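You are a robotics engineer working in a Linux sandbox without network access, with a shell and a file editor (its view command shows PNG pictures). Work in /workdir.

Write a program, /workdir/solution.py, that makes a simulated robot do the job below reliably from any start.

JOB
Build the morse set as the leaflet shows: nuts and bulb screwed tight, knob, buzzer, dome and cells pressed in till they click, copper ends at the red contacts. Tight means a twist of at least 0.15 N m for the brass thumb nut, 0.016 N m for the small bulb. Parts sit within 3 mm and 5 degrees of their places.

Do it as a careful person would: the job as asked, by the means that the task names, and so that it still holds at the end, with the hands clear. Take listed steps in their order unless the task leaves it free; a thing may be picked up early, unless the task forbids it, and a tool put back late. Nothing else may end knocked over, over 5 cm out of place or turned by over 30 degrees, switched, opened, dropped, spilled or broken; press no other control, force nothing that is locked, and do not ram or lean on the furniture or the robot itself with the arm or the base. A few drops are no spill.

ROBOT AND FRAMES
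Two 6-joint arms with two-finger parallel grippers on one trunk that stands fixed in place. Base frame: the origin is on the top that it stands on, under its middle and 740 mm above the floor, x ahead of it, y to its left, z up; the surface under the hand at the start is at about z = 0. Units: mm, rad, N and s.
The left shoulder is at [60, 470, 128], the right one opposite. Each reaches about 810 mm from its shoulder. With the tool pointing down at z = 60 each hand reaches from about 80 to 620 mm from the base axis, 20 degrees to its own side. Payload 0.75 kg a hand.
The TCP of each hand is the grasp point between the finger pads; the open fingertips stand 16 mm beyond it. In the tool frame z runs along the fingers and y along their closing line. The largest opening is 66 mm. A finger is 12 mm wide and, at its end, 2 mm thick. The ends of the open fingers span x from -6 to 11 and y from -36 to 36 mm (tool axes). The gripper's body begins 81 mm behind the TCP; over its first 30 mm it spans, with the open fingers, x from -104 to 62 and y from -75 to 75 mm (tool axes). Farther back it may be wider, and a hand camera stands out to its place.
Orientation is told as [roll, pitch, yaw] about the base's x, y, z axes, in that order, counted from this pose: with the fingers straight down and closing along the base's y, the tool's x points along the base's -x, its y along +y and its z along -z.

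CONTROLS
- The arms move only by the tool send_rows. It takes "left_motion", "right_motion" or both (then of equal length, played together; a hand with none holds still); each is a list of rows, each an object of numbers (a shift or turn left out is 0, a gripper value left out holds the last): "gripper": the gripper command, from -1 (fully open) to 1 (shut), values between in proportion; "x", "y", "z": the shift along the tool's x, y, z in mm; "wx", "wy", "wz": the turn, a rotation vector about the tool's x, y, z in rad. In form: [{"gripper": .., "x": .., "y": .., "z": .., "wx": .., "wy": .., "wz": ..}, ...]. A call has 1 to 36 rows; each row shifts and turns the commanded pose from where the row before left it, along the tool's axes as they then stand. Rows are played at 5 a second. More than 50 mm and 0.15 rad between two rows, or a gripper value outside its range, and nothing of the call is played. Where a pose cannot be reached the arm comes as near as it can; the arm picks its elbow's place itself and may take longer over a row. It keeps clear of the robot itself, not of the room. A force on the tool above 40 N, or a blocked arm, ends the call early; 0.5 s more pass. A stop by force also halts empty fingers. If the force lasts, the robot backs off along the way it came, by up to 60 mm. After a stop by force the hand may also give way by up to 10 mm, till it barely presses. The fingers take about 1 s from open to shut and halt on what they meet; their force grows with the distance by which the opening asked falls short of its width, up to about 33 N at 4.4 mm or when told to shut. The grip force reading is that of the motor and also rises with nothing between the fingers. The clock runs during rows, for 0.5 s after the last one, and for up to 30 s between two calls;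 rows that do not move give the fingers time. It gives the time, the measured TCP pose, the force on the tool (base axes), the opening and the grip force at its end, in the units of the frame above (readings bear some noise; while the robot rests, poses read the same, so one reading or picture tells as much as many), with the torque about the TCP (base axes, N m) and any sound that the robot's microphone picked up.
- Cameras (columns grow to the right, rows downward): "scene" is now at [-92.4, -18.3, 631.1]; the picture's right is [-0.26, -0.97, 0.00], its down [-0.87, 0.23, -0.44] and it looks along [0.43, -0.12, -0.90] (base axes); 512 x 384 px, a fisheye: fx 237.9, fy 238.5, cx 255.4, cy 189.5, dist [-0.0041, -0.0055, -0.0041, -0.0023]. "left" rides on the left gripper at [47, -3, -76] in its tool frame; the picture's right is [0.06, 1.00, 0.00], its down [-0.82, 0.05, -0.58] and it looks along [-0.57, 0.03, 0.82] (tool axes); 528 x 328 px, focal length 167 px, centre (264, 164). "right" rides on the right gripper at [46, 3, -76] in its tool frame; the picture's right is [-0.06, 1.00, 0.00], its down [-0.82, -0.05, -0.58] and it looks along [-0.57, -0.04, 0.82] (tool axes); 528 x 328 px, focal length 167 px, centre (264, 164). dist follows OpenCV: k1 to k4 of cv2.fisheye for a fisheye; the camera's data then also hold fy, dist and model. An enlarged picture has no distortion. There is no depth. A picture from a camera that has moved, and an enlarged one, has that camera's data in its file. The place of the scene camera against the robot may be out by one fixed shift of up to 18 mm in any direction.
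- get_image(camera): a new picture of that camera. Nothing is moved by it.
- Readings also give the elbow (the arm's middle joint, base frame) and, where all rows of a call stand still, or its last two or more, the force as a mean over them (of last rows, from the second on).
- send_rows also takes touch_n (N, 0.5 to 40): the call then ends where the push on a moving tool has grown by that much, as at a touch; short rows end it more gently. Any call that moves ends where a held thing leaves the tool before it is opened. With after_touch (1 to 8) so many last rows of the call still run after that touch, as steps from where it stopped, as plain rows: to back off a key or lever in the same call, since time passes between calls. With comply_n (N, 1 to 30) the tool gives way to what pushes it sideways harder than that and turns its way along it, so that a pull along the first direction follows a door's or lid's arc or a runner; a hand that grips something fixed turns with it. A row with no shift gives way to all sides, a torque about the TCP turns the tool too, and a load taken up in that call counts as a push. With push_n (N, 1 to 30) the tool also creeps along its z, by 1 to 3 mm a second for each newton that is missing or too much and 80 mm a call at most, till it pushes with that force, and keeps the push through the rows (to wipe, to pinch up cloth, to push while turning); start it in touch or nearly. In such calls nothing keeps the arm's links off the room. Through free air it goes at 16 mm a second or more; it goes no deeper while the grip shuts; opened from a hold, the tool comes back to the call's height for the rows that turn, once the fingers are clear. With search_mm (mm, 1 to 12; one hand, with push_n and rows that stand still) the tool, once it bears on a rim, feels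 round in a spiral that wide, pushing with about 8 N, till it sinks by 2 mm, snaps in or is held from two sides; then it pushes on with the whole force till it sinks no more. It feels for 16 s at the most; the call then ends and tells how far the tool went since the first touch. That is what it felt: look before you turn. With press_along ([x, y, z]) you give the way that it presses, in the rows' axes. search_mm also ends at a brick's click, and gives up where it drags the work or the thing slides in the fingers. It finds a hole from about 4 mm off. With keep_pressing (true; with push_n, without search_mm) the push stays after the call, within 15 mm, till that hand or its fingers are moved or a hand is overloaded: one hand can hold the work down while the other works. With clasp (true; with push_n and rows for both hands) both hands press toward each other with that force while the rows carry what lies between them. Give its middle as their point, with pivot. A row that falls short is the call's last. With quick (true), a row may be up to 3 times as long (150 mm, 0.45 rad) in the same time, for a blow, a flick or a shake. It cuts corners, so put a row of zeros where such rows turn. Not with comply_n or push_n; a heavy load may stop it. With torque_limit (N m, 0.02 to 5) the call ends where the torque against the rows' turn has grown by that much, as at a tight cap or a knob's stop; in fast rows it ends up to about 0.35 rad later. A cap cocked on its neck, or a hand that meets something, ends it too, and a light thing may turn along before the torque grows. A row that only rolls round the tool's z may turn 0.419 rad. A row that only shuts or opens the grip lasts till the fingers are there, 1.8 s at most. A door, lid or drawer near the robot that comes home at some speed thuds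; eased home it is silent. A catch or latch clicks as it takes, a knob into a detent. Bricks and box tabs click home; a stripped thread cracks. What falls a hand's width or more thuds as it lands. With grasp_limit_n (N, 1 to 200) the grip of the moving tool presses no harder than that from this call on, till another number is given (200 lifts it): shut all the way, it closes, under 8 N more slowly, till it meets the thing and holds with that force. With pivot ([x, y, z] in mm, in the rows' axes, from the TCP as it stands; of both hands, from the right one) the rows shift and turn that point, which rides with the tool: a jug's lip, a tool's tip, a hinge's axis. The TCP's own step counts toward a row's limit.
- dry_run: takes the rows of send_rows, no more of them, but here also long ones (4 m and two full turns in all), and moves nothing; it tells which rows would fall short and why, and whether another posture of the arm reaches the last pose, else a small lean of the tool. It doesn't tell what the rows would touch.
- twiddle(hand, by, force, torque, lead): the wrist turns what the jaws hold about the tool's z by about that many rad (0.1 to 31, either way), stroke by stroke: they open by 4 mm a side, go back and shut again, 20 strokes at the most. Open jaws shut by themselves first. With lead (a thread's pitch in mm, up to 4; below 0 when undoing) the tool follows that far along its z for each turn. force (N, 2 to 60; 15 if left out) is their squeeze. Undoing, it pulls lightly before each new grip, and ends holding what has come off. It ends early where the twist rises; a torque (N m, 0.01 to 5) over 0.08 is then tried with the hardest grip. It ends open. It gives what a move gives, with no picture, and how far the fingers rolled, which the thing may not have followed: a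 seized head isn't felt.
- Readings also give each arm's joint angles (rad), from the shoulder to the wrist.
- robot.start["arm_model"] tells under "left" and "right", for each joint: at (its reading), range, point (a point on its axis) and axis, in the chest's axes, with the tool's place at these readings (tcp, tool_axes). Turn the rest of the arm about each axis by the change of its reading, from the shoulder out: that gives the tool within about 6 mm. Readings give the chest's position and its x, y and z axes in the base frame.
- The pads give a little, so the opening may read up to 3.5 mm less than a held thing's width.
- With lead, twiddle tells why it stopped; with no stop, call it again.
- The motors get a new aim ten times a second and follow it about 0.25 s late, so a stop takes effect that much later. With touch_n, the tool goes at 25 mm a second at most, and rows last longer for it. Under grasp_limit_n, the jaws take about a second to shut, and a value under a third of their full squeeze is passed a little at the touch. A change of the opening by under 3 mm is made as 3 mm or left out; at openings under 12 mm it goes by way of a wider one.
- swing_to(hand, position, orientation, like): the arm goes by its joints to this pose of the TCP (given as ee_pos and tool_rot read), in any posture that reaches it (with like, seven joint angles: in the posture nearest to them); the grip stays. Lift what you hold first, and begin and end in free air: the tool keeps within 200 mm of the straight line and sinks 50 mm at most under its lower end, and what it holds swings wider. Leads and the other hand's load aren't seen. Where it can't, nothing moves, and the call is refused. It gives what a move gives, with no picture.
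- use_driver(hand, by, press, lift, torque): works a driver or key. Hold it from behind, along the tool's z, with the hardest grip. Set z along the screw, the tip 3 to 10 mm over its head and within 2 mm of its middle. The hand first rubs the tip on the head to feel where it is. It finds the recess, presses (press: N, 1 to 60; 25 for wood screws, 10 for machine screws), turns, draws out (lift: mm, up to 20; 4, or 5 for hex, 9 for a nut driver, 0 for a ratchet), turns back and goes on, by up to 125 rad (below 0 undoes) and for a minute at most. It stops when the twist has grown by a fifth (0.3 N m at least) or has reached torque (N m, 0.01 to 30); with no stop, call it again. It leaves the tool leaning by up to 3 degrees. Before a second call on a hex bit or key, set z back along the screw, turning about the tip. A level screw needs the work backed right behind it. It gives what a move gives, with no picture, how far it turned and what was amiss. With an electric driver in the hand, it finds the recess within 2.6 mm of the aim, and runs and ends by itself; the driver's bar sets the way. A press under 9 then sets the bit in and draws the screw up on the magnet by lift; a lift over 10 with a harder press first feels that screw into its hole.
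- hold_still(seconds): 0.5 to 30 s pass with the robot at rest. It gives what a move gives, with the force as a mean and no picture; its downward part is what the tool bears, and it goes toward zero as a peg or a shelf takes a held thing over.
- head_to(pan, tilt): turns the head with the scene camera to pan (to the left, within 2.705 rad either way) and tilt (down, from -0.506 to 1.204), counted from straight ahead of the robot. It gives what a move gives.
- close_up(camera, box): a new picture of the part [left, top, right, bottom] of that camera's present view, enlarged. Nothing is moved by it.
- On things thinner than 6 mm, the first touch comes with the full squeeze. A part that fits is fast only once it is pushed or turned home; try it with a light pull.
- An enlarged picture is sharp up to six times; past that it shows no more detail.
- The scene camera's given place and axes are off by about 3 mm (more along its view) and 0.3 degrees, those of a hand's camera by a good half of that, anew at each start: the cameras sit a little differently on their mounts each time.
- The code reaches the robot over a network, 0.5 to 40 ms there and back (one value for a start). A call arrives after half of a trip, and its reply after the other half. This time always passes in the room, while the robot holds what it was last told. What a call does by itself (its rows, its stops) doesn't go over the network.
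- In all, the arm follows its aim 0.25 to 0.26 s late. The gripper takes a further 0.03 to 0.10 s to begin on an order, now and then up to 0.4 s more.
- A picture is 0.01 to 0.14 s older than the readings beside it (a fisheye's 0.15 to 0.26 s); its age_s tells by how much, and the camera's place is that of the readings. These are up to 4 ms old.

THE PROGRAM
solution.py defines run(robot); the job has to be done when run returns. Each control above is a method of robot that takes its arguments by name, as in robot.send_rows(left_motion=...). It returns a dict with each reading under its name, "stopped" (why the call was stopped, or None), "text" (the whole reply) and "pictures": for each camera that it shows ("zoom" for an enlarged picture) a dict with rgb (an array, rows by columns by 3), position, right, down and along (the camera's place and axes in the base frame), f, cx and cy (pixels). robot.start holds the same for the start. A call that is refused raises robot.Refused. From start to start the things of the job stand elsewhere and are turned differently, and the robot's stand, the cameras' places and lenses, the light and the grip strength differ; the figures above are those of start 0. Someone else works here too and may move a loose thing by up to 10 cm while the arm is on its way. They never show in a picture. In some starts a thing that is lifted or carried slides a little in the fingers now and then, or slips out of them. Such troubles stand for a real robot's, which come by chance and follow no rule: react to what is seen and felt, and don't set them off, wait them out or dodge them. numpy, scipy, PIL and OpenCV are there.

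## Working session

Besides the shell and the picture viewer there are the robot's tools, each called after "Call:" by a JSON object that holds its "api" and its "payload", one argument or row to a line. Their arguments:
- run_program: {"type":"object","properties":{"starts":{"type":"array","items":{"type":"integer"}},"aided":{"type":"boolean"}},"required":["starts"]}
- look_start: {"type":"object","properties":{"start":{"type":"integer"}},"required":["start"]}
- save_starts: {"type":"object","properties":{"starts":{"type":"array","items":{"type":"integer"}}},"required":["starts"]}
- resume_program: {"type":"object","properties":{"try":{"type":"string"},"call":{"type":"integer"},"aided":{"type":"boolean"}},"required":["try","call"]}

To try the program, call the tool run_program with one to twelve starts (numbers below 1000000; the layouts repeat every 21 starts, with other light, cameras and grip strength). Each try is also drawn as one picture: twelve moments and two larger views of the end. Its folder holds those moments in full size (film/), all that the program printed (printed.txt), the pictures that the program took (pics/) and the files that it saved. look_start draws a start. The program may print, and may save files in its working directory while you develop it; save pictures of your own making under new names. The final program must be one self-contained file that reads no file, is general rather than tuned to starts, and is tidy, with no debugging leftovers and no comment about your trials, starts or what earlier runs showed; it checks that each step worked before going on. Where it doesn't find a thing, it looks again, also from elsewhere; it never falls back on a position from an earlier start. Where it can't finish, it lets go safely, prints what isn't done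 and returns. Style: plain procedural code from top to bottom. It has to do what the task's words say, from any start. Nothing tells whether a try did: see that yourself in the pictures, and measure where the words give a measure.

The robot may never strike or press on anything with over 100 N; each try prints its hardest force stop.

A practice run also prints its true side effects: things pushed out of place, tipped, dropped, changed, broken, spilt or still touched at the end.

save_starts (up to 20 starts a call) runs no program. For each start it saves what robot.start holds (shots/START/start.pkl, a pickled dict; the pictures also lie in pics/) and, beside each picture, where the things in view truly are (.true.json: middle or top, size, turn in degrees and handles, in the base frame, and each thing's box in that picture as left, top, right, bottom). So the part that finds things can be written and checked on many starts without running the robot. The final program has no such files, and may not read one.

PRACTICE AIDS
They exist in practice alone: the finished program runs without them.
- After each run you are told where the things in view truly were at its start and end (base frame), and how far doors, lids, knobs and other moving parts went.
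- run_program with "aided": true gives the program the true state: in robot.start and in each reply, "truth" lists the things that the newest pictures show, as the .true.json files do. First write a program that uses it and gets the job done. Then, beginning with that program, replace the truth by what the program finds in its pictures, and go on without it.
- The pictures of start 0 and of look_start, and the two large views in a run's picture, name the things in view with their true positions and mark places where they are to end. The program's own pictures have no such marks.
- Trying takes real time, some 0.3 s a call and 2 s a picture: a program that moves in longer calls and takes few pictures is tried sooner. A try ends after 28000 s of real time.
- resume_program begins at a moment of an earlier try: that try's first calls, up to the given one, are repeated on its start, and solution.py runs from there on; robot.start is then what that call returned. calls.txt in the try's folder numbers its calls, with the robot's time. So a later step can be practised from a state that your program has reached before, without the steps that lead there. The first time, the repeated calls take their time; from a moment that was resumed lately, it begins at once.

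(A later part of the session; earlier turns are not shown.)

```bash
cd /workdir; awk '/STEP dome/,/STEP cell 1/' runs/061_start34/log.txt | grep -v "errors\|^board\|snap.*board\|swing_to\|^scene\|snap.*scene" | cut -c1-150 | sed -n 1,75p
```

```text
STEP dome call 508 time 573.4 815.3
   dry run right hand would fall short: row 19 (row 19: the arm would meet the robot's body; short by 8.0 mm and 0.0 rad; no clear posture reaches the
   dry run right hand would fall short: row 22 (row 22: the arm would meet the robot's body; short by 3.0 mm and 0.0 rad; no clear posture reaches the
   dry run right hand would fall short: row 21 (row 21: the arm would meet the robot's body; short by 6.0 mm and 0.0 rad; no clear posture reaches the
   dry run right hand would fall short: row 23 (row 23: the arm would meet the robot's body; short by 6.0 mm and 0.0 rad; no clear posture reaches the
PLAN dome right direct True 18 yaw [-29.85, -6.27] tilt [0.0, 0.0] grip [0.0, 0.0, 21.0] 28.2
   #517 r send_rows 36  t 826.3 [164.05, -256.36, 90.47] w 66.0 F [3.1, 6.0, -1.5]
   #518 r send_rows 16  t 830.0 [152.69, -326.93, 93.63] w 66.0 F [0.0, 1.0, -1.9]
dome 1.0 [-6.24, -4.77, 0.03, 0.02, 0.13, 0.07] sd [0.1, 0.08, 0.3, 0.2, 0.23, 3.36]
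      snap 158 dome
   #520 r send_rows 13  t 833.3 [145.11, -327.97, 60.34] w 46.2 F [0.7, 4.3, -0.5]
dome 0.994 [-0.35, 0.35, 0.64, 0.05, 0.18, 0.37] sd [0.08, 0.06, 0.21, 0.16, 0.22, 1.82]
      snap 159 dome
   #522 r send_rows 19  t 837.8 [145.38, -327.52, 38.12] w 46.2 F [1.3, 3.9, -0.4]
  error [0.29, -0.13, 0.12]
  error [0.29, -0.13, 0.12]
   #523 r send_rows 2  t 838.8 [145.38, -327.52, 38.12] w 46.2 F [0.1, 3.6, -2.7]
   #524 r send_rows 3 {'grasp_limit_n': 200} t 840.3 [146.0, -327.55, 38.22] w 28.6 F [0.3, -0.2, 1.0]
   #525 r send_rows 25  t 845.9 [146.91, -327.12, 104.42] w 28.6 F [1.8, 1.7, 2.1]
   #528 r send_rows 23  t 851.9 [190.15, -114.72, 97.81] w 28.6 F [-0.7, -3.9, -2.3]
dome 0.743 [-0.29, 0.12, 0.18, 0.02, 0.26, 0.0] sd [0.08, 0.07, 0.18, 0.19, 0.3, 0.3]
      snap 161 dome
dome 0.791 [-0.42, 0.07, 0.08, 0.19, 2.09, -0.01] sd [0.09, 0.07, 0.27, 0.19, 0.56, 0.4]
      snap 162 dome
  held [3.79, 0.07, 34.04] [-0.3, 2.19, 0.47]
  off seat [-0.02, -1.02, 42.0, -0.09, 2.28, -0.04]
   #531 r send_rows 11  t 855.2 [189.88, -113.84, 91.63] w 28.6 F [0.5, 3.4, 0.2]
dome 0.77 [-0.04, 0.02, -0.01, 0.05, -0.04, -0.0] sd [0.08, 0.06, 0.17, 0.17, 0.3, 0.3]
      snap 164 dome
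  held [3.84, 0.09, 34.05] [-0.35, 2.15, 0.48]
  off seat [0.94, -0.35, 35.65, -0.02, -0.13, -0.11]
   #534 r send_rows 13  t 858.9 [189.27, -113.59, 79.05] w 28.6 F [1.8, 2.5, -1.4]
  error [-0.05, -0.19, -0.71]
   #535 r send_rows 19  t 863.3 [191.57, -113.34, 63.31] w 28.6 F [0.1, -1.6, 8.7]
  error [2.25, 0.07, 5.54]
   #536 r send_rows 17  t 867.3 [188.64, -111.61, 97.64] w 28.6 F [2.0, 5.1, -1.5]
dome 0.645 [-0.97, 0.19, 0.44, 0.15, 0.58, -0.0] sd [0.15, 0.08, 0.19, 0.21, 0.35, 0.3]
      snap 166 dome
dome 0.815 [-1.69, -0.06, 0.52, -0.22, 3.33, -0.01] sd [0.1, 0.07, 0.28, 0.21, 0.67, 0.4]
      snap 167 dome
  held [5.51, 0.04, 33.47] [-0.13, 5.48, 0.47]
  off seat [-2.28, 1.99, 42.11, 0.15, 3.35, 0.08]
   #539 r send_rows 14  t 871.2 [189.3, -112.63, 91.41] w 28.6 F [2.6, 7.7, 0.5]
dome 0.778 [-0.02, -0.01, 0.02, -0.08, -0.03, 0.01] sd [0.09, 0.07, 0.16, 0.19, 0.32, 0.3]
      snap 169 dome
  held [5.53, 0.03, 33.45] [-0.04, 5.45, 0.47]
  off seat [0.6, 0.88, 35.85, 0.18, -0.09, -0.23]
   #542 r send_rows 13  t 874.8 [188.85, -113.67, 79.32] w 28.6 F [-1.0, -1.1, -2.3]
  error [-0.19, -0.48, -0.22]
   #543 r send_rows 19  t 879.2 [191.65, -113.71, 62.49] w 28.6 F [-1.5, -6.7, 2.5]
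  error [2.62, -0.52, 4.95]
   #544 r send_rows 18  t 883.4 [188.27, -113.28, 98.02] w 28.6 F [-1.6, -3.6, -2.5]
dome 0.55 [0.13, 0.27, 0.25, 0.13, 0.12, 0.0] sd [0.21, 0.09, 0.19, 0.23, 0.38, 0.3]
      snap 171 dome
dome 0.796 [-2.17, 0.01, 0.36, -0.05, 6.13, -0.01] sd [0.11, 0.07, 0.27, 0.21, 0.76, 0.4]
      snap 172 dome
  held [7.65, 0.06, 32.89] [0.01, 11.58, 0.47]
  off seat [-2.71, 0.05, 42.54, 0.24, 6.14, -0.02]
   #547 r send_rows 24  t 889.5 [188.65, -114.54, 91.0] w 28.6 F [0.1, 0.8, -2.2]
dome 0.823 [0.07, -0.0, -0.06, 0.07, -0.02, -0.0] sd [0.1, 0.07, 0.14, 0.18, 0.32, 0.3]
      snap 174 dome
  held [7.6, 0.06, 32.96] [-0.06, 11.56, 0.48]
  off seat [1.56, -1.16, 35.28, -0.18, -0.22, -0.32]
   #550 r send_rows 13  t 893.1 [187.43, -113.74, 78.8] w 28.6 F [0.5, 1.7, -0.5]
  error [-0.34, -0.2, -0.91]
   #551 r send_rows 19  t 897.5 [190.58, -113.5, 62.67] w 28.4 F [1.5, 0.1, 6.9]
  error [2.81, 0.04, 4.96]
   #552 r send_rows 18  t 901.7 [187.45, -112.36, 97.66] w 28.4 F [0.1, 1.7, -1.7]
dome 0.536 [0.02, 0.21, 0.2, 0.14, 0.11, -0.01] sd [0.24, 0.1, 0.17, 0.24, 0.38, 0.3]
      snap 176 dome
dome 0.84 [-2.24, 0.2, 0.69, 0.25, 5.11, -0.03] sd [0.12, 0.07, 0.24, 0.23, 0.9, 0.4]
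      snap 177 dome
  held [9.65, 0.28, 31.83] [-0.3, 16.67, 0.49]
  off seat [-2.22, 1.27, 42.54, 0.57, 4.91, 0.03]
   #555 r send_rows 20  t 906.9 [187.03, -113.7, 90.19] w 28.4 F [-0.2, -1.8, -3.5]
```

```bash
cd /workdir; awk '/STEP dome/,/STEP cell 1/' runs/061_start34/log.txt | grep -v "errors\|^board\|snap.*board\|swing_to\|^scene\|snap.*scene\|^dome\|snap" | cut -c1-150 | sed -n 58,130p; for f in runs/06[01]_*/log.txt runs/051_*/log.txt; do awk '/STEP dome /,/STEP cell 1/' $f | grep "^  error" | awk -v f=$f 'BEGIN{printf "%s: ", substr(f,6,11)} {gsub(/[\[\],]/,""); printf "(%.1f %.1f %.1f) ",$2,$3,$4} END{print ""}' | cut -c1-200; done
```

```text
  off seat [0.74, 0.26, 41.72, -0.02, 0.04, -0.17]
   #563 r send_rows 7  t 921.1 [186.44, -113.32, 90.86] w 28.4 F [-1.5, -4.7, -2.3]
  held [10.05, 0.19, 31.35] [-0.31, 17.07, 0.48]
  off seat [-0.79, -0.48, 36.06, -0.26, 0.28, 0.09]
   #566 r send_rows 13  t 924.7 [186.49, -113.67, 78.1] w 28.4 F [0.3, 2.7, 0.8]
  error [-0.31, -0.52, -0.5]
   #567 r send_rows 19  t 929.1 [188.49, -112.9, 62.69] w 28.4 F [-0.6, -2.0, 10.8]
  error [1.69, 0.25, 6.1]
   #568 r send_rows 17  t 933.1 [185.77, -112.77, 96.36] w 28.4 F [-0.6, 1.2, -2.2]
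  held [10.37, 0.22, 31.03] [-0.3, 17.33, 0.48]
  off seat [-1.66, 0.17, 41.7, 0.06, 0.29, 0.06]
   #571 r send_rows 8  t 935.8 [187.55, -115.03, 90.75] w 28.4 F [-0.5, -4.5, -3.0]
  held [10.43, 0.24, 30.96] [-0.28, 17.49, 0.48]
  off seat [0.23, -2.02, 36.11, -0.03, 0.17, 0.14]
   #574 r send_rows 13  t 939.7 [187.58, -113.96, 78.28] w 28.4 F [0.0, -2.2, -2.4]
  error [-0.81, -0.37, -0.32]
   #575 r send_rows 19  t 944.1 [188.86, -113.17, 62.78] w 28.4 F [-1.9, -4.3, 9.6]
  error [0.47, 0.42, 6.18]
   #576 r send_rows 17  t 948.1 [187.86, -112.98, 97.32] w 28.4 F [0.9, 3.8, -1.0]
TROUBLE dome the dome does not go on call 576
   #581 r send_rows 28  t 956.5 [289.42, -479.34, 228.72] w 28.4 F [-1.6, 1.1, -4.8]
   #589 r send_rows 28  t 976.5 [192.62, -112.36, 96.82] w 28.2 F [-0.1, 0.9, -1.0]
  held [10.65, 0.24, 30.76] [-0.3, 17.69, 0.48]
  off seat [4.58, 1.3, 42.38, -0.04, 0.2, 0.45]
   #592 r send_rows 9  t 979.4 [187.09, -113.07, 90.05] w 28.2 F [-1.7, -0.4, -1.7]
  held [10.64, 0.27, 30.68] [-0.28, 17.81, 0.48]
  off seat [-0.51, 0.12, 35.75, -0.13, 0.39, 0.21]
   #595 r send_rows 13  t 983.1 [187.92, -112.61, 78.16] w 28.2 F [-0.3, 3.7, 0.4]
  error [0.31, -0.14, -0.21]
   #596 r send_rows 19  t 987.5 [187.21, -112.67, 56.89] w 28.2 F [0.0, -3.2, -2.0]
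  error [-0.4, -0.2, 0.52]
  held [10.84, 0.19, 30.54] [-0.24, 18.0, 0.48]
  off seat [-0.28, 0.41, 2.73, 0.08, 0.37, -0.24]
   #599 r send_rows 5  t 989.5 [187.0, -112.61, 55.8] w 28.2 F [-0.7, 2.6, 13.2]
   #601 r send_rows 2  t 992.0 [186.44, -113.21, 54.9] w 28.2 F [1.2, 8.6, 0.2]
   #602 r send_rows 3  t 993.4 [185.83, -113.09, 55.1] w 46.2 F [0.4, 7.9, -1.7]
   #603 r send_rows 16  t 997.1 [178.6, -111.79, 79.55] w 46.2 F [1.7, 3.3, -0.9]
  fitted [-0.37, 0.01, 0.63, -0.35, -0.14, 0.12]
STEP cell 1 call 605 time 948.8 997.1
060_start1/: (0.4 0.3 0.8) (0.4 0.3 0.8) (-0.5 -0.2 0.4) (-0.5 -0.1 0.4) (0.6 -0.0 0.2) (0.6 -0.0 0.2) (-0.5 -0.1 0.4) (-0.5 -0.1 0.3) (-0.1 0.5 -0.4) (2.3 1.0 5.5) (-0.5 -0.1 0.3) (-0.5 -0.1 0.3) (0.
060_start11: 
060_start15: (0.2 -0.1 0.7) (0.2 -0.1 0.7) (3.4 1.0 -0.2) (3.4 1.0 -0.2) (1.4 1.2 0.3) (1.3 1.4 1.6) (0.2 0.9 -1.0) (0.2 0.9 -1.0) (3.4 1.0 -0.1) (1.3 0.2 0.7) (-2.0 1.3 2.5) (-0.2 -0.3 -0.1) (-0.2 -0
060_start18: (1.1 1.1 0.6) (-0.3 0.1 1.0) (-0.3 0.1 1.0) (-0.2 -0.1 -0.4) (-0.2 -0.1 -0.5) (-0.3 0.3 -0.4) (-0.3 0.3 -0.4) (-0.2 -0.1 -0.5) (-0.2 -0.1 -0.5) (-0.1 0.4 -0.5) (0.2 0.5 -0.5) (-0.2 -0.1 -
060_start5/: (-0.1 0.9 -0.1) (-0.1 0.9 -0.1) (-0.3 -0.2 0.4) (-0.3 -0.2 0.4) (-0.6 -0.1 0.0) (-0.6 -0.1 0.0) (-0.4 -0.2 0.4) (1.3 -0.4 -0.2) (1.6 0.4 0.3) (-0.4 -0.6 -0.0) (-0.4 -0.6 -0.0) (-0.4 -0.2 
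060_start9/: (-0.0 0.7 0.4) (-0.0 0.7 0.4) (-1.2 -0.1 -0.2) (-1.2 -0.1 -0.2) (0.5 -0.4 -0.5) (0.5 -0.4 -0.5) (-1.2 -0.1 -0.2) (-1.2 -0.1 -0.2) (-0.0 0.4 0.3) (0.1 -0.2 0.4) (-1.2 -0.1 -0.2) (-1.2 -0.1
061_start34: (0.3 -0.1 0.1) (0.3 -0.1 0.1) (-1.2 -0.1 -0.1) (-1.2 -0.1 -0.1) (-0.1 -0.2 -0.7) (2.2 0.1 5.5) (-1.2 -0.1 -0.1) (-1.2 -0.1 -0.1) (-0.2 -0.5 -0.2) (2.6 -0.5 5.0) (-1.2 -0.1 -0.1) (-1.2 -0.
061_start35: (0.1 0.2 0.6) (0.1 0.2 0.6) (-1.1 -0.2 0.3) (-1.1 -0.1 0.3) (-0.4 0.3 -0.1) (1.0 -0.3 0.8) (-1.1 -0.1 0.3) (-1.1 -0.1 0.2) 
061_start36: (-0.1 -0.9 0.8) (-0.1 -0.9 0.8) (2.6 0.7 0.0) (2.6 0.8 -0.0) (-0.3 0.9 0.3) (-0.7 -0.2 0.8) (2.6 0.8 -0.0) (2.6 0.8 -0.1) 
061_start37: (0.3 -0.3 0.0) (0.3 -0.3 0.0) (-1.5 -0.5 0.4) (-1.5 -0.5 0.4) (0.3 -0.4 0.0) (-0.5 -0.3 0.1) (-1.5 -0.5 0.4) (-1.5 -0.4 0.4) 
061_start38: (0.3 -0.3 0.1) (0.3 -0.3 0.1) (0.3 0.2 0.4) (0.3 0.2 0.3) (-0.1 0.9 -0.2) (-0.2 0.2 -0.1) (0.3 0.3 0.3) (0.3 0.3 0.2) 
061_start39: (0.3 0.4 -0.5) (0.3 0.4 -0.5) (-0.4 -0.3 -0.2) (-0.4 -0.3 -0.1) (-0.8 0.1 0.5) (0.2 -0.3 -0.0) (-0.4 -0.3 -0.2) (-0.4 -0.2 -0.2) 
061_start40: (-0.3 -0.7 0.7) (-0.3 -0.7 0.7) (-0.9 -0.0 0.2) (-0.9 0.0 0.2) (0.3 0.3 0.1) (1.1 1.3 6.0) (-0.9 0.0 0.2) (-0.9 0.0 0.2) (0.7 -0.7 0.6) (0.0 0.1 -0.2) (-0.9 0.0 0.1) (-0.9 0.0 0.1) 
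061_start41: (-0.4 0.9 0.1) (-0.4 0.9 0.1) (0.6 0.3 -0.1) (0.6 0.3 -0.1) (-0.3 -0.3 0.8) (-0.1 -0.0 1.0) (0.6 0.3 -0.1) (0.6 0.3 -0.1) 
061_start42: (-0.1 -0.8 0.4) (-0.1 -0.8 0.4) (-0.3 -0.2 0.3) (-0.3 -0.1 0.3) (0.2 -0.1 -0.3) (-0.1 -0.1 -0.0) (-0.3 -0.1 0.3) (-0.3 -0.1 0.3) 
061_start43: (0.1 -0.2 0.3) (0.1 -0.2 0.3) (-0.5 0.1 0.1) (-0.5 0.2 0.1) (-0.2 0.7 1.3) (3.2 0.1 5.1) (-0.5 0.2 0.1) (-0.5 0.2 0.1) (0.2 -0.4 -0.1) (-0.4 -0.6 0.2) (-0.5 0.2 0.1) (-0.5 0.2 0.0) 
051_start22: (0.7 1.7 0.2) (0.3 0.9 1.6) (0.3 0.6 0.5) (0.3 0.6 0.5) (-0.5 0.1 0.1) (-0.5 0.1 0.1) (0.1 -0.0 0.2) (-0.3 -0.0 -0.4) (-0.5 0.1 0.1) (-0.5 0.1 0.1) 
051_start23: (1.4 1.0 0.8) (-0.2 0.1 0.4) (-0.2 0.1 0.4) (0.7 0.1 -0.1) (0.7 0.1 -0.1) (0.2 -0.4 -0.4) (0.9 0.5 -0.2) (0.7 0.1 -0.1) (0.7 0.1 -0.1) 
051_start24: (0.3 0.9 0.6) (0.3 0.9 0.6) (0.3 -0.1 0.1) (0.3 -0.1 0.0) (-0.3 0.1 0.8) (-0.0 0.0 0.4) (0.3 -0.1 0.0) (0.3 -0.1 0.0) 
051_start25: (0.5 -0.3 0.8) (0.5 -0.3 0.8) (0.8 0.4 0.2) (0.8 0.4 0.2) (-0.4 0.1 0.4) (-0.7 -0.0 -0.4) (0.8 0.4 0.2) (0.8 0.5 0.1) 
051_start26: (0.4 -0.1 -0.2) (0.4 -0.1 -0.2) (-0.2 -0.6 1.1) (-0.2 -0.6 1.1) (0.0 -1.0 -0.3) (1.4 0.3 5.6) (-0.2 -0.6 1.0) (-0.2 -0.6 1.0) (0.9 1.1 1.0) (0.8 1.4 5.6) (-0.2 -0.5 0.9) (-0.2 -0.5 0.9) (
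051_start27: (-0.1 0.7 0.2) (-0.1 0.7 0.2) (0.5 -0.6 0.1) (0.5 -0.6 0.1) (-0.3 -0.7 -0.3) (-0.0 0.2 4.7) (0.5 -0.6 0.1) (0.5 -0.6 0.1) (-0.1 0.5 0.0) (-0.4 0.1 4.8) (0.5 -0.6 0.1) (0.5 -0.6 0.1) (-0.1
051_start28: (1.1 1.2 0.1) (-0.3 -0.3 0.6) (-0.3 -0.3 0.6) (-0.5 -0.0 0.1) (-0.5 -0.0 0.1) (-0.8 -1.0 0.6) (-0.7 -0.7 0.3) (-0.5 -0.0 0.1) (-0.5 -0.0 0.0) 
051_start31: (0.0 0.4 -0.8) (0.0 0.4 -0.8) (-1.4 -0.5 0.5) (-1.4 -0.5 0.5) (0.1 -0.2 -0.1) (-0.3 -0.4 0.6) (-1.4 -0.5 0.5) (-1.4 -0.5 0.5) 
051_start32: (0.0 -0.5 -0.3) (0.0 -0.5 -0.3) (-0.3 -0.5 0.4) (-0.3 -0.5 0.4) (-0.8 -0.8 -0.1) (-0.1 0.1 0.9) (-0.3 -0.5 0.4) (-0.3 -0.5 0.4) 
051_start33: (-0.1 0.4 0.4) (-0.1 0.4 0.4) (1.2 -0.0 0.1) (1.2 0.0 0.1) (-0.2 -0.1 -0.3) (-0.3 -0.6 0.3) (1.2 0.0 0.0) (1.2 0.1 0.0) 
```

```bash
cd /workdir; cat > tmp/k3.py <<'E'
# dome tries: error at 24 mm, error at the end, off seat (seat frame) after success
import sys,glob,re,numpy as np
step,nxt=sys.argv[2:4]
rows=[]
for f in sorted(sum([glob.glob('/workdir/runs/%s/log.txt'%s) for s in sys.argv[1].split(',')],[])):
    s=open(f).read()
    if 'STEP %s '%step not in s: continue
    s=s.split('STEP %s '%step)[1].split('STEP %s '%nxt)[0]
    L=[l for l in s.split('\n') if l.startswith(('  error ','  off seat','  held','PLAN','  fitted'))]
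    v=lambda l:[float(x) for x in re.findall(r'-?\d+\.?\d*',l)]
    out=[]
    for i,l in enumerate(L):
        if l.startswith('PLAN'): yaw=v(l.split('yaw')[1])[1]; hand=l.split()[2][0]
        if l.startswith('  off seat') and i+2<len(L) and L[i+1].startswith('  error ') and L[i+2].startswith('  error '):
            a,b=v(L[i+1]),v(L[i+2]); h=v(L[i-1]); ok=b[2]<3.5
            o=v(L[i+4]) if ok and i+4<len(L) and 'off seat' in L[i+4] else None
            out.append('%s[%.1f %.1f]>[%.1f %.1f] p%.0f%s'%('OK' if ok else 'xx',a[0],a[1],b[0],b[1],h[4],' off[%.1f %.1f]'%tuple(o[:2]) if o else ''))
    print(f[14:-8],hand,round(yaw),' '.join(out))
E
python tmp/k3.py '044*,045*,051*,061*' dome 'cell 1' | cut -c1-230
```

```text
Traceback (most recent call last):
  File "/workdir/tmp/k3.py", line 13, in <module>
    if l.startswith('PLAN'): yaw=v(l.split('yaw')[1])[1]; hand=l.split()[2][0]
                                   ~~~~~~~~~~~~~~^^^
IndexError: list index out of range
```

```bash
cd /workdir; sed -i "s/if l.startswith('PLAN'): yaw/if l.startswith('PLAN') and 'yaw' in l: yaw/; s/^    out=\[\]/    out=[]; yaw=0; hand='?'/" tmp/k3.py; python tmp/k3.py '044*,045*,051*,061*' dome 'cell 1' | cut -c1-230
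```

```text
044_start10 ? 0 OK[-0.2 -0.1]>[-0.3 -0.4] p3 off[-0.2 -0.2]
044_start11 ? 0 OK[-0.6 -0.6]>[-0.2 -0.5] p3 off[-0.1 -0.3]
044_start12 ? 0 OK[0.0 -0.4]>[0.0 0.5] p3 off[-0.0 -0.1]
044_start2 ? 0 OK[0.2 -0.1]>[0.1 0.1] p3 off[0.1 0.2]
044_start3 ? 0 OK[-0.4 -0.1]>[-0.1 0.1] p0 off[-0.1 0.3]
044_start5 ? 0 OK[0.1 -0.4]>[-0.3 -0.4] p1 off[-0.1 -0.4]
044_start6 ? 0 OK[-0.4 -0.1]>[-0.3 -0.1] p0 off[-0.4 -0.4]
044_start7 ? 0 OK[-0.3 0.2]>[0.1 -0.1] p2 off[0.2 -0.1]
044_start9 ? 0 OK[0.3 0.1]>[3.4 0.1] p0 off[-0.5 -0.2]
045_start13 ? 0 OK[-0.1 1.1]>[0.6 -0.5] p3 off[0.2 -0.4]
045_start14 ? 0 xx[-0.2 -1.1]>[2.6 1.0] p1 xx[-0.1 0.7]>[2.9 0.5] p6 xx[-0.2 1.1]>[2.7 2.2] p11 OK[-0.5 0.2]>[1.8 0.1] p16 off[-0.8 0.2]
045_start15 ? 0 xx[-1.1 -0.6]>[3.4 -0.5] p2 OK[-0.4 0.7]>[0.5 0.4] p8 off[0.1 0.1]
045_start16 ? 0 OK[-0.9 0.4]>[0.0 0.1] p3 off[0.2 0.2]
045_start17 ? 0 xx[-0.3 -0.6]>[1.9 0.8] p0 xx[-0.6 0.7]>[2.9 0.6] p5 OK[0.1 -0.1]>[0.1 0.3] p10 off[0.1 0.4]
045_start18 ? 0 OK[-0.7 -0.3]>[-0.1 -0.9] p0 off[-0.5 -0.3]
045_start21 ? 0 OK[0.3 -0.5]>[-0.3 -0.2] p0 off[0.0 -0.1]
045_start29 ? 0 OK[0.0 0.3]>[-0.0 0.3] p1 off[-0.1 0.3]
045_start30 ? 0 OK[0.0 -0.1]>[0.1 0.5] p3 off[0.2 0.2]
051_start22 r -4 OK[0.1 -0.0]>[-0.3 -0.0] p4 off[0.1 -0.5]
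051_start23 r -1 OK[0.2 -0.4]>[0.9 0.5] p4 off[-0.2 0.4]
051_start24 r -2 OK[-0.3 0.1]>[-0.0 0.0] p1 off[-0.1 0.1]
051_start25 r -9 OK[-0.4 0.1]>[-0.7 -0.0] p3 off[0.1 -0.3]
051_start26 r -3 xx[0.0 -1.0]>[1.4 0.3] p2 xx[0.9 1.1]>[0.8 1.4] p6 xx[-0.3 -0.1]>[0.6 1.4] p7 xx[-0.5 -0.6]>[-0.3 1.6] p8 OK[-1.2 0.6]>[-0.2 -0.2] p8 off[-0.5 -0.0]
051_start27 r 3 xx[-0.3 -0.7]>[-0.0 0.2] p4 xx[-0.1 0.5]>[-0.4 0.1] p4 OK[-0.1 -0.6]>[0.3 -0.3] p4 off[0.0 -0.3]
051_start28 r 0 OK[-0.8 -1.0]>[-0.7 -0.7] p0 off[-0.4 -0.4]
051_start31 r 11 OK[0.1 -0.2]>[-0.3 -0.4] p0 off[-0.1 -0.3]
051_start32 r -2 OK[-0.8 -0.8]>[-0.1 0.1] p2 off[-0.1 0.3]
051_start33 r -6 OK[-0.2 -0.1]>[-0.3 -0.6] p2 off[0.1 -0.4]
061_start34 r -6 xx[-0.1 -0.2]>[2.2 0.1] p2 xx[-0.2 -0.5]>[2.6 -0.5] p5 xx[-0.3 -0.2]>[2.8 0.0] p12 xx[-0.4 -0.3]>[1.7 0.4] p17 xx[-0.3 -0.5]>[1.7 0.2] p17 xx[-0.8 -0.4]>[0.5 0.4] p17 OK[0.3 -0.1]>[-0.4 -0.2] p18 off[-0.3 0.4]
061_start35 r -2 OK[-0.4 0.3]>[1.0 -0.3] p0 off[-0.7 -0.3]
061_start36 r -2 OK[-0.3 0.9]>[-0.7 -0.2] p2 off[-0.1 -0.4]
061_start37 r -11 OK[0.3 -0.4]>[-0.5 -0.3] p1 off[-0.6 -0.2]
061_start38 r -6 OK[-0.1 0.9]>[-0.2 0.2] p4 off[0.1 -0.0]
061_start39 r -4 OK[-0.8 0.1]>[0.2 -0.3] p1 off[-0.3 -0.1]
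061_start40 r -2 xx[0.3 0.3]>[1.1 1.3] p0 OK[0.7 -0.7]>[0.0 0.1] p5 off[0.3 0.1]
061_start41 r -10 OK[-0.3 -0.3]>[-0.1 -0.0] p0 off[0.1 0.1]
061_start42 r -1 OK[0.2 -0.1]>[-0.1 -0.1] p2 off[-0.1 0.2]
061_start43 r -6 xx[-0.2 0.7]>[3.2 0.1] p2 OK[0.2 -0.4]>[-0.4 -0.6] p7 off[-0.2 -0.4]
```

```bash
cd /workdir && wc -l dev/*.py dev/head.txt solution.py && cat dev/build.py && cat dev/head.txt && ls runs | tail -15
```

```text
   294 dev/arm.py
    54 dev/ba.py
    46 dev/ba2.py
    27 dev/boardp.py
    18 dev/build.py
    20 dev/dbg.py
    93 dev/exp.py
   299 dev/find.py
   567 dev/job.py
    40 dev/kin.py
   203 dev/plan.py
    12 dev/plot.py
   153 dev/see.py
   138 dev/shapes.py
    20 dev/t1.py
    36 dev/t10.py
    49 dev/t11.py
    11 dev/t2.py
    25 dev/t3.py
    28 dev/t4.py
    16 dev/t5.py
    15 dev/t6.py
     8 dev/t7.py
    30 dev/t8.py
    22 dev/t9.py
   296 dev/vis.py
    41 dev/x0.py
     4 dev/head.txt
  1954 solution.py
  4519 total
"""python dev/build.py [dev]: writes /workdir/solution.py from the modules (dev: keeps logging)."""
import re, sys
dev = 'dev' in sys.argv[1:]
HEAD = open('/workdir/dev/head.txt').read()
out = []
for name in 'vis shapes arm see find plan job'.split():
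    text = open('/workdir/dev/%s.py' % name).read()
    text = re.sub(r'^from (vis|shapes|arm|see|find|plan) import \*\n', '', text, flags=re.M)
    if not dev:
        text = re.sub(r'^# DEV\n.*?^# END\n?', '', text, flags=re.M | re.S)
        text = re.sub(r'^.*# DEV\n', '', text, flags=re.M)
        text = re.sub(r'^ *(note|snap|trace)\(.*\n', '', text, flags=re.M)
        text = text.replace('Refused as refusal:\n        return', 'Refused:\n        return')
    out.append(text.strip('\n'))
text = HEAD + '\n\n\n'.join(out) + '\n'
compile(text, 'solution.py', 'exec')
open('/workdir/solution.py', 'w').write(text)
print(len(text.split('\n')), 'lines')
"""Builds the morse set in the leaflet's order.

The head's camera finds the board and the parts; the hands' cameras measure them closely by fitting edge models.
Every part is picked up, sighted over its seat, lowered, pressed or screwed home, and checked."""
060_start11
060_start15
060_start18
060_start5
060_start9
061_start34
061_start35
061_start36
061_start37
061_start38
061_start39
061_start40
061_start41
061_start42
061_start43
```

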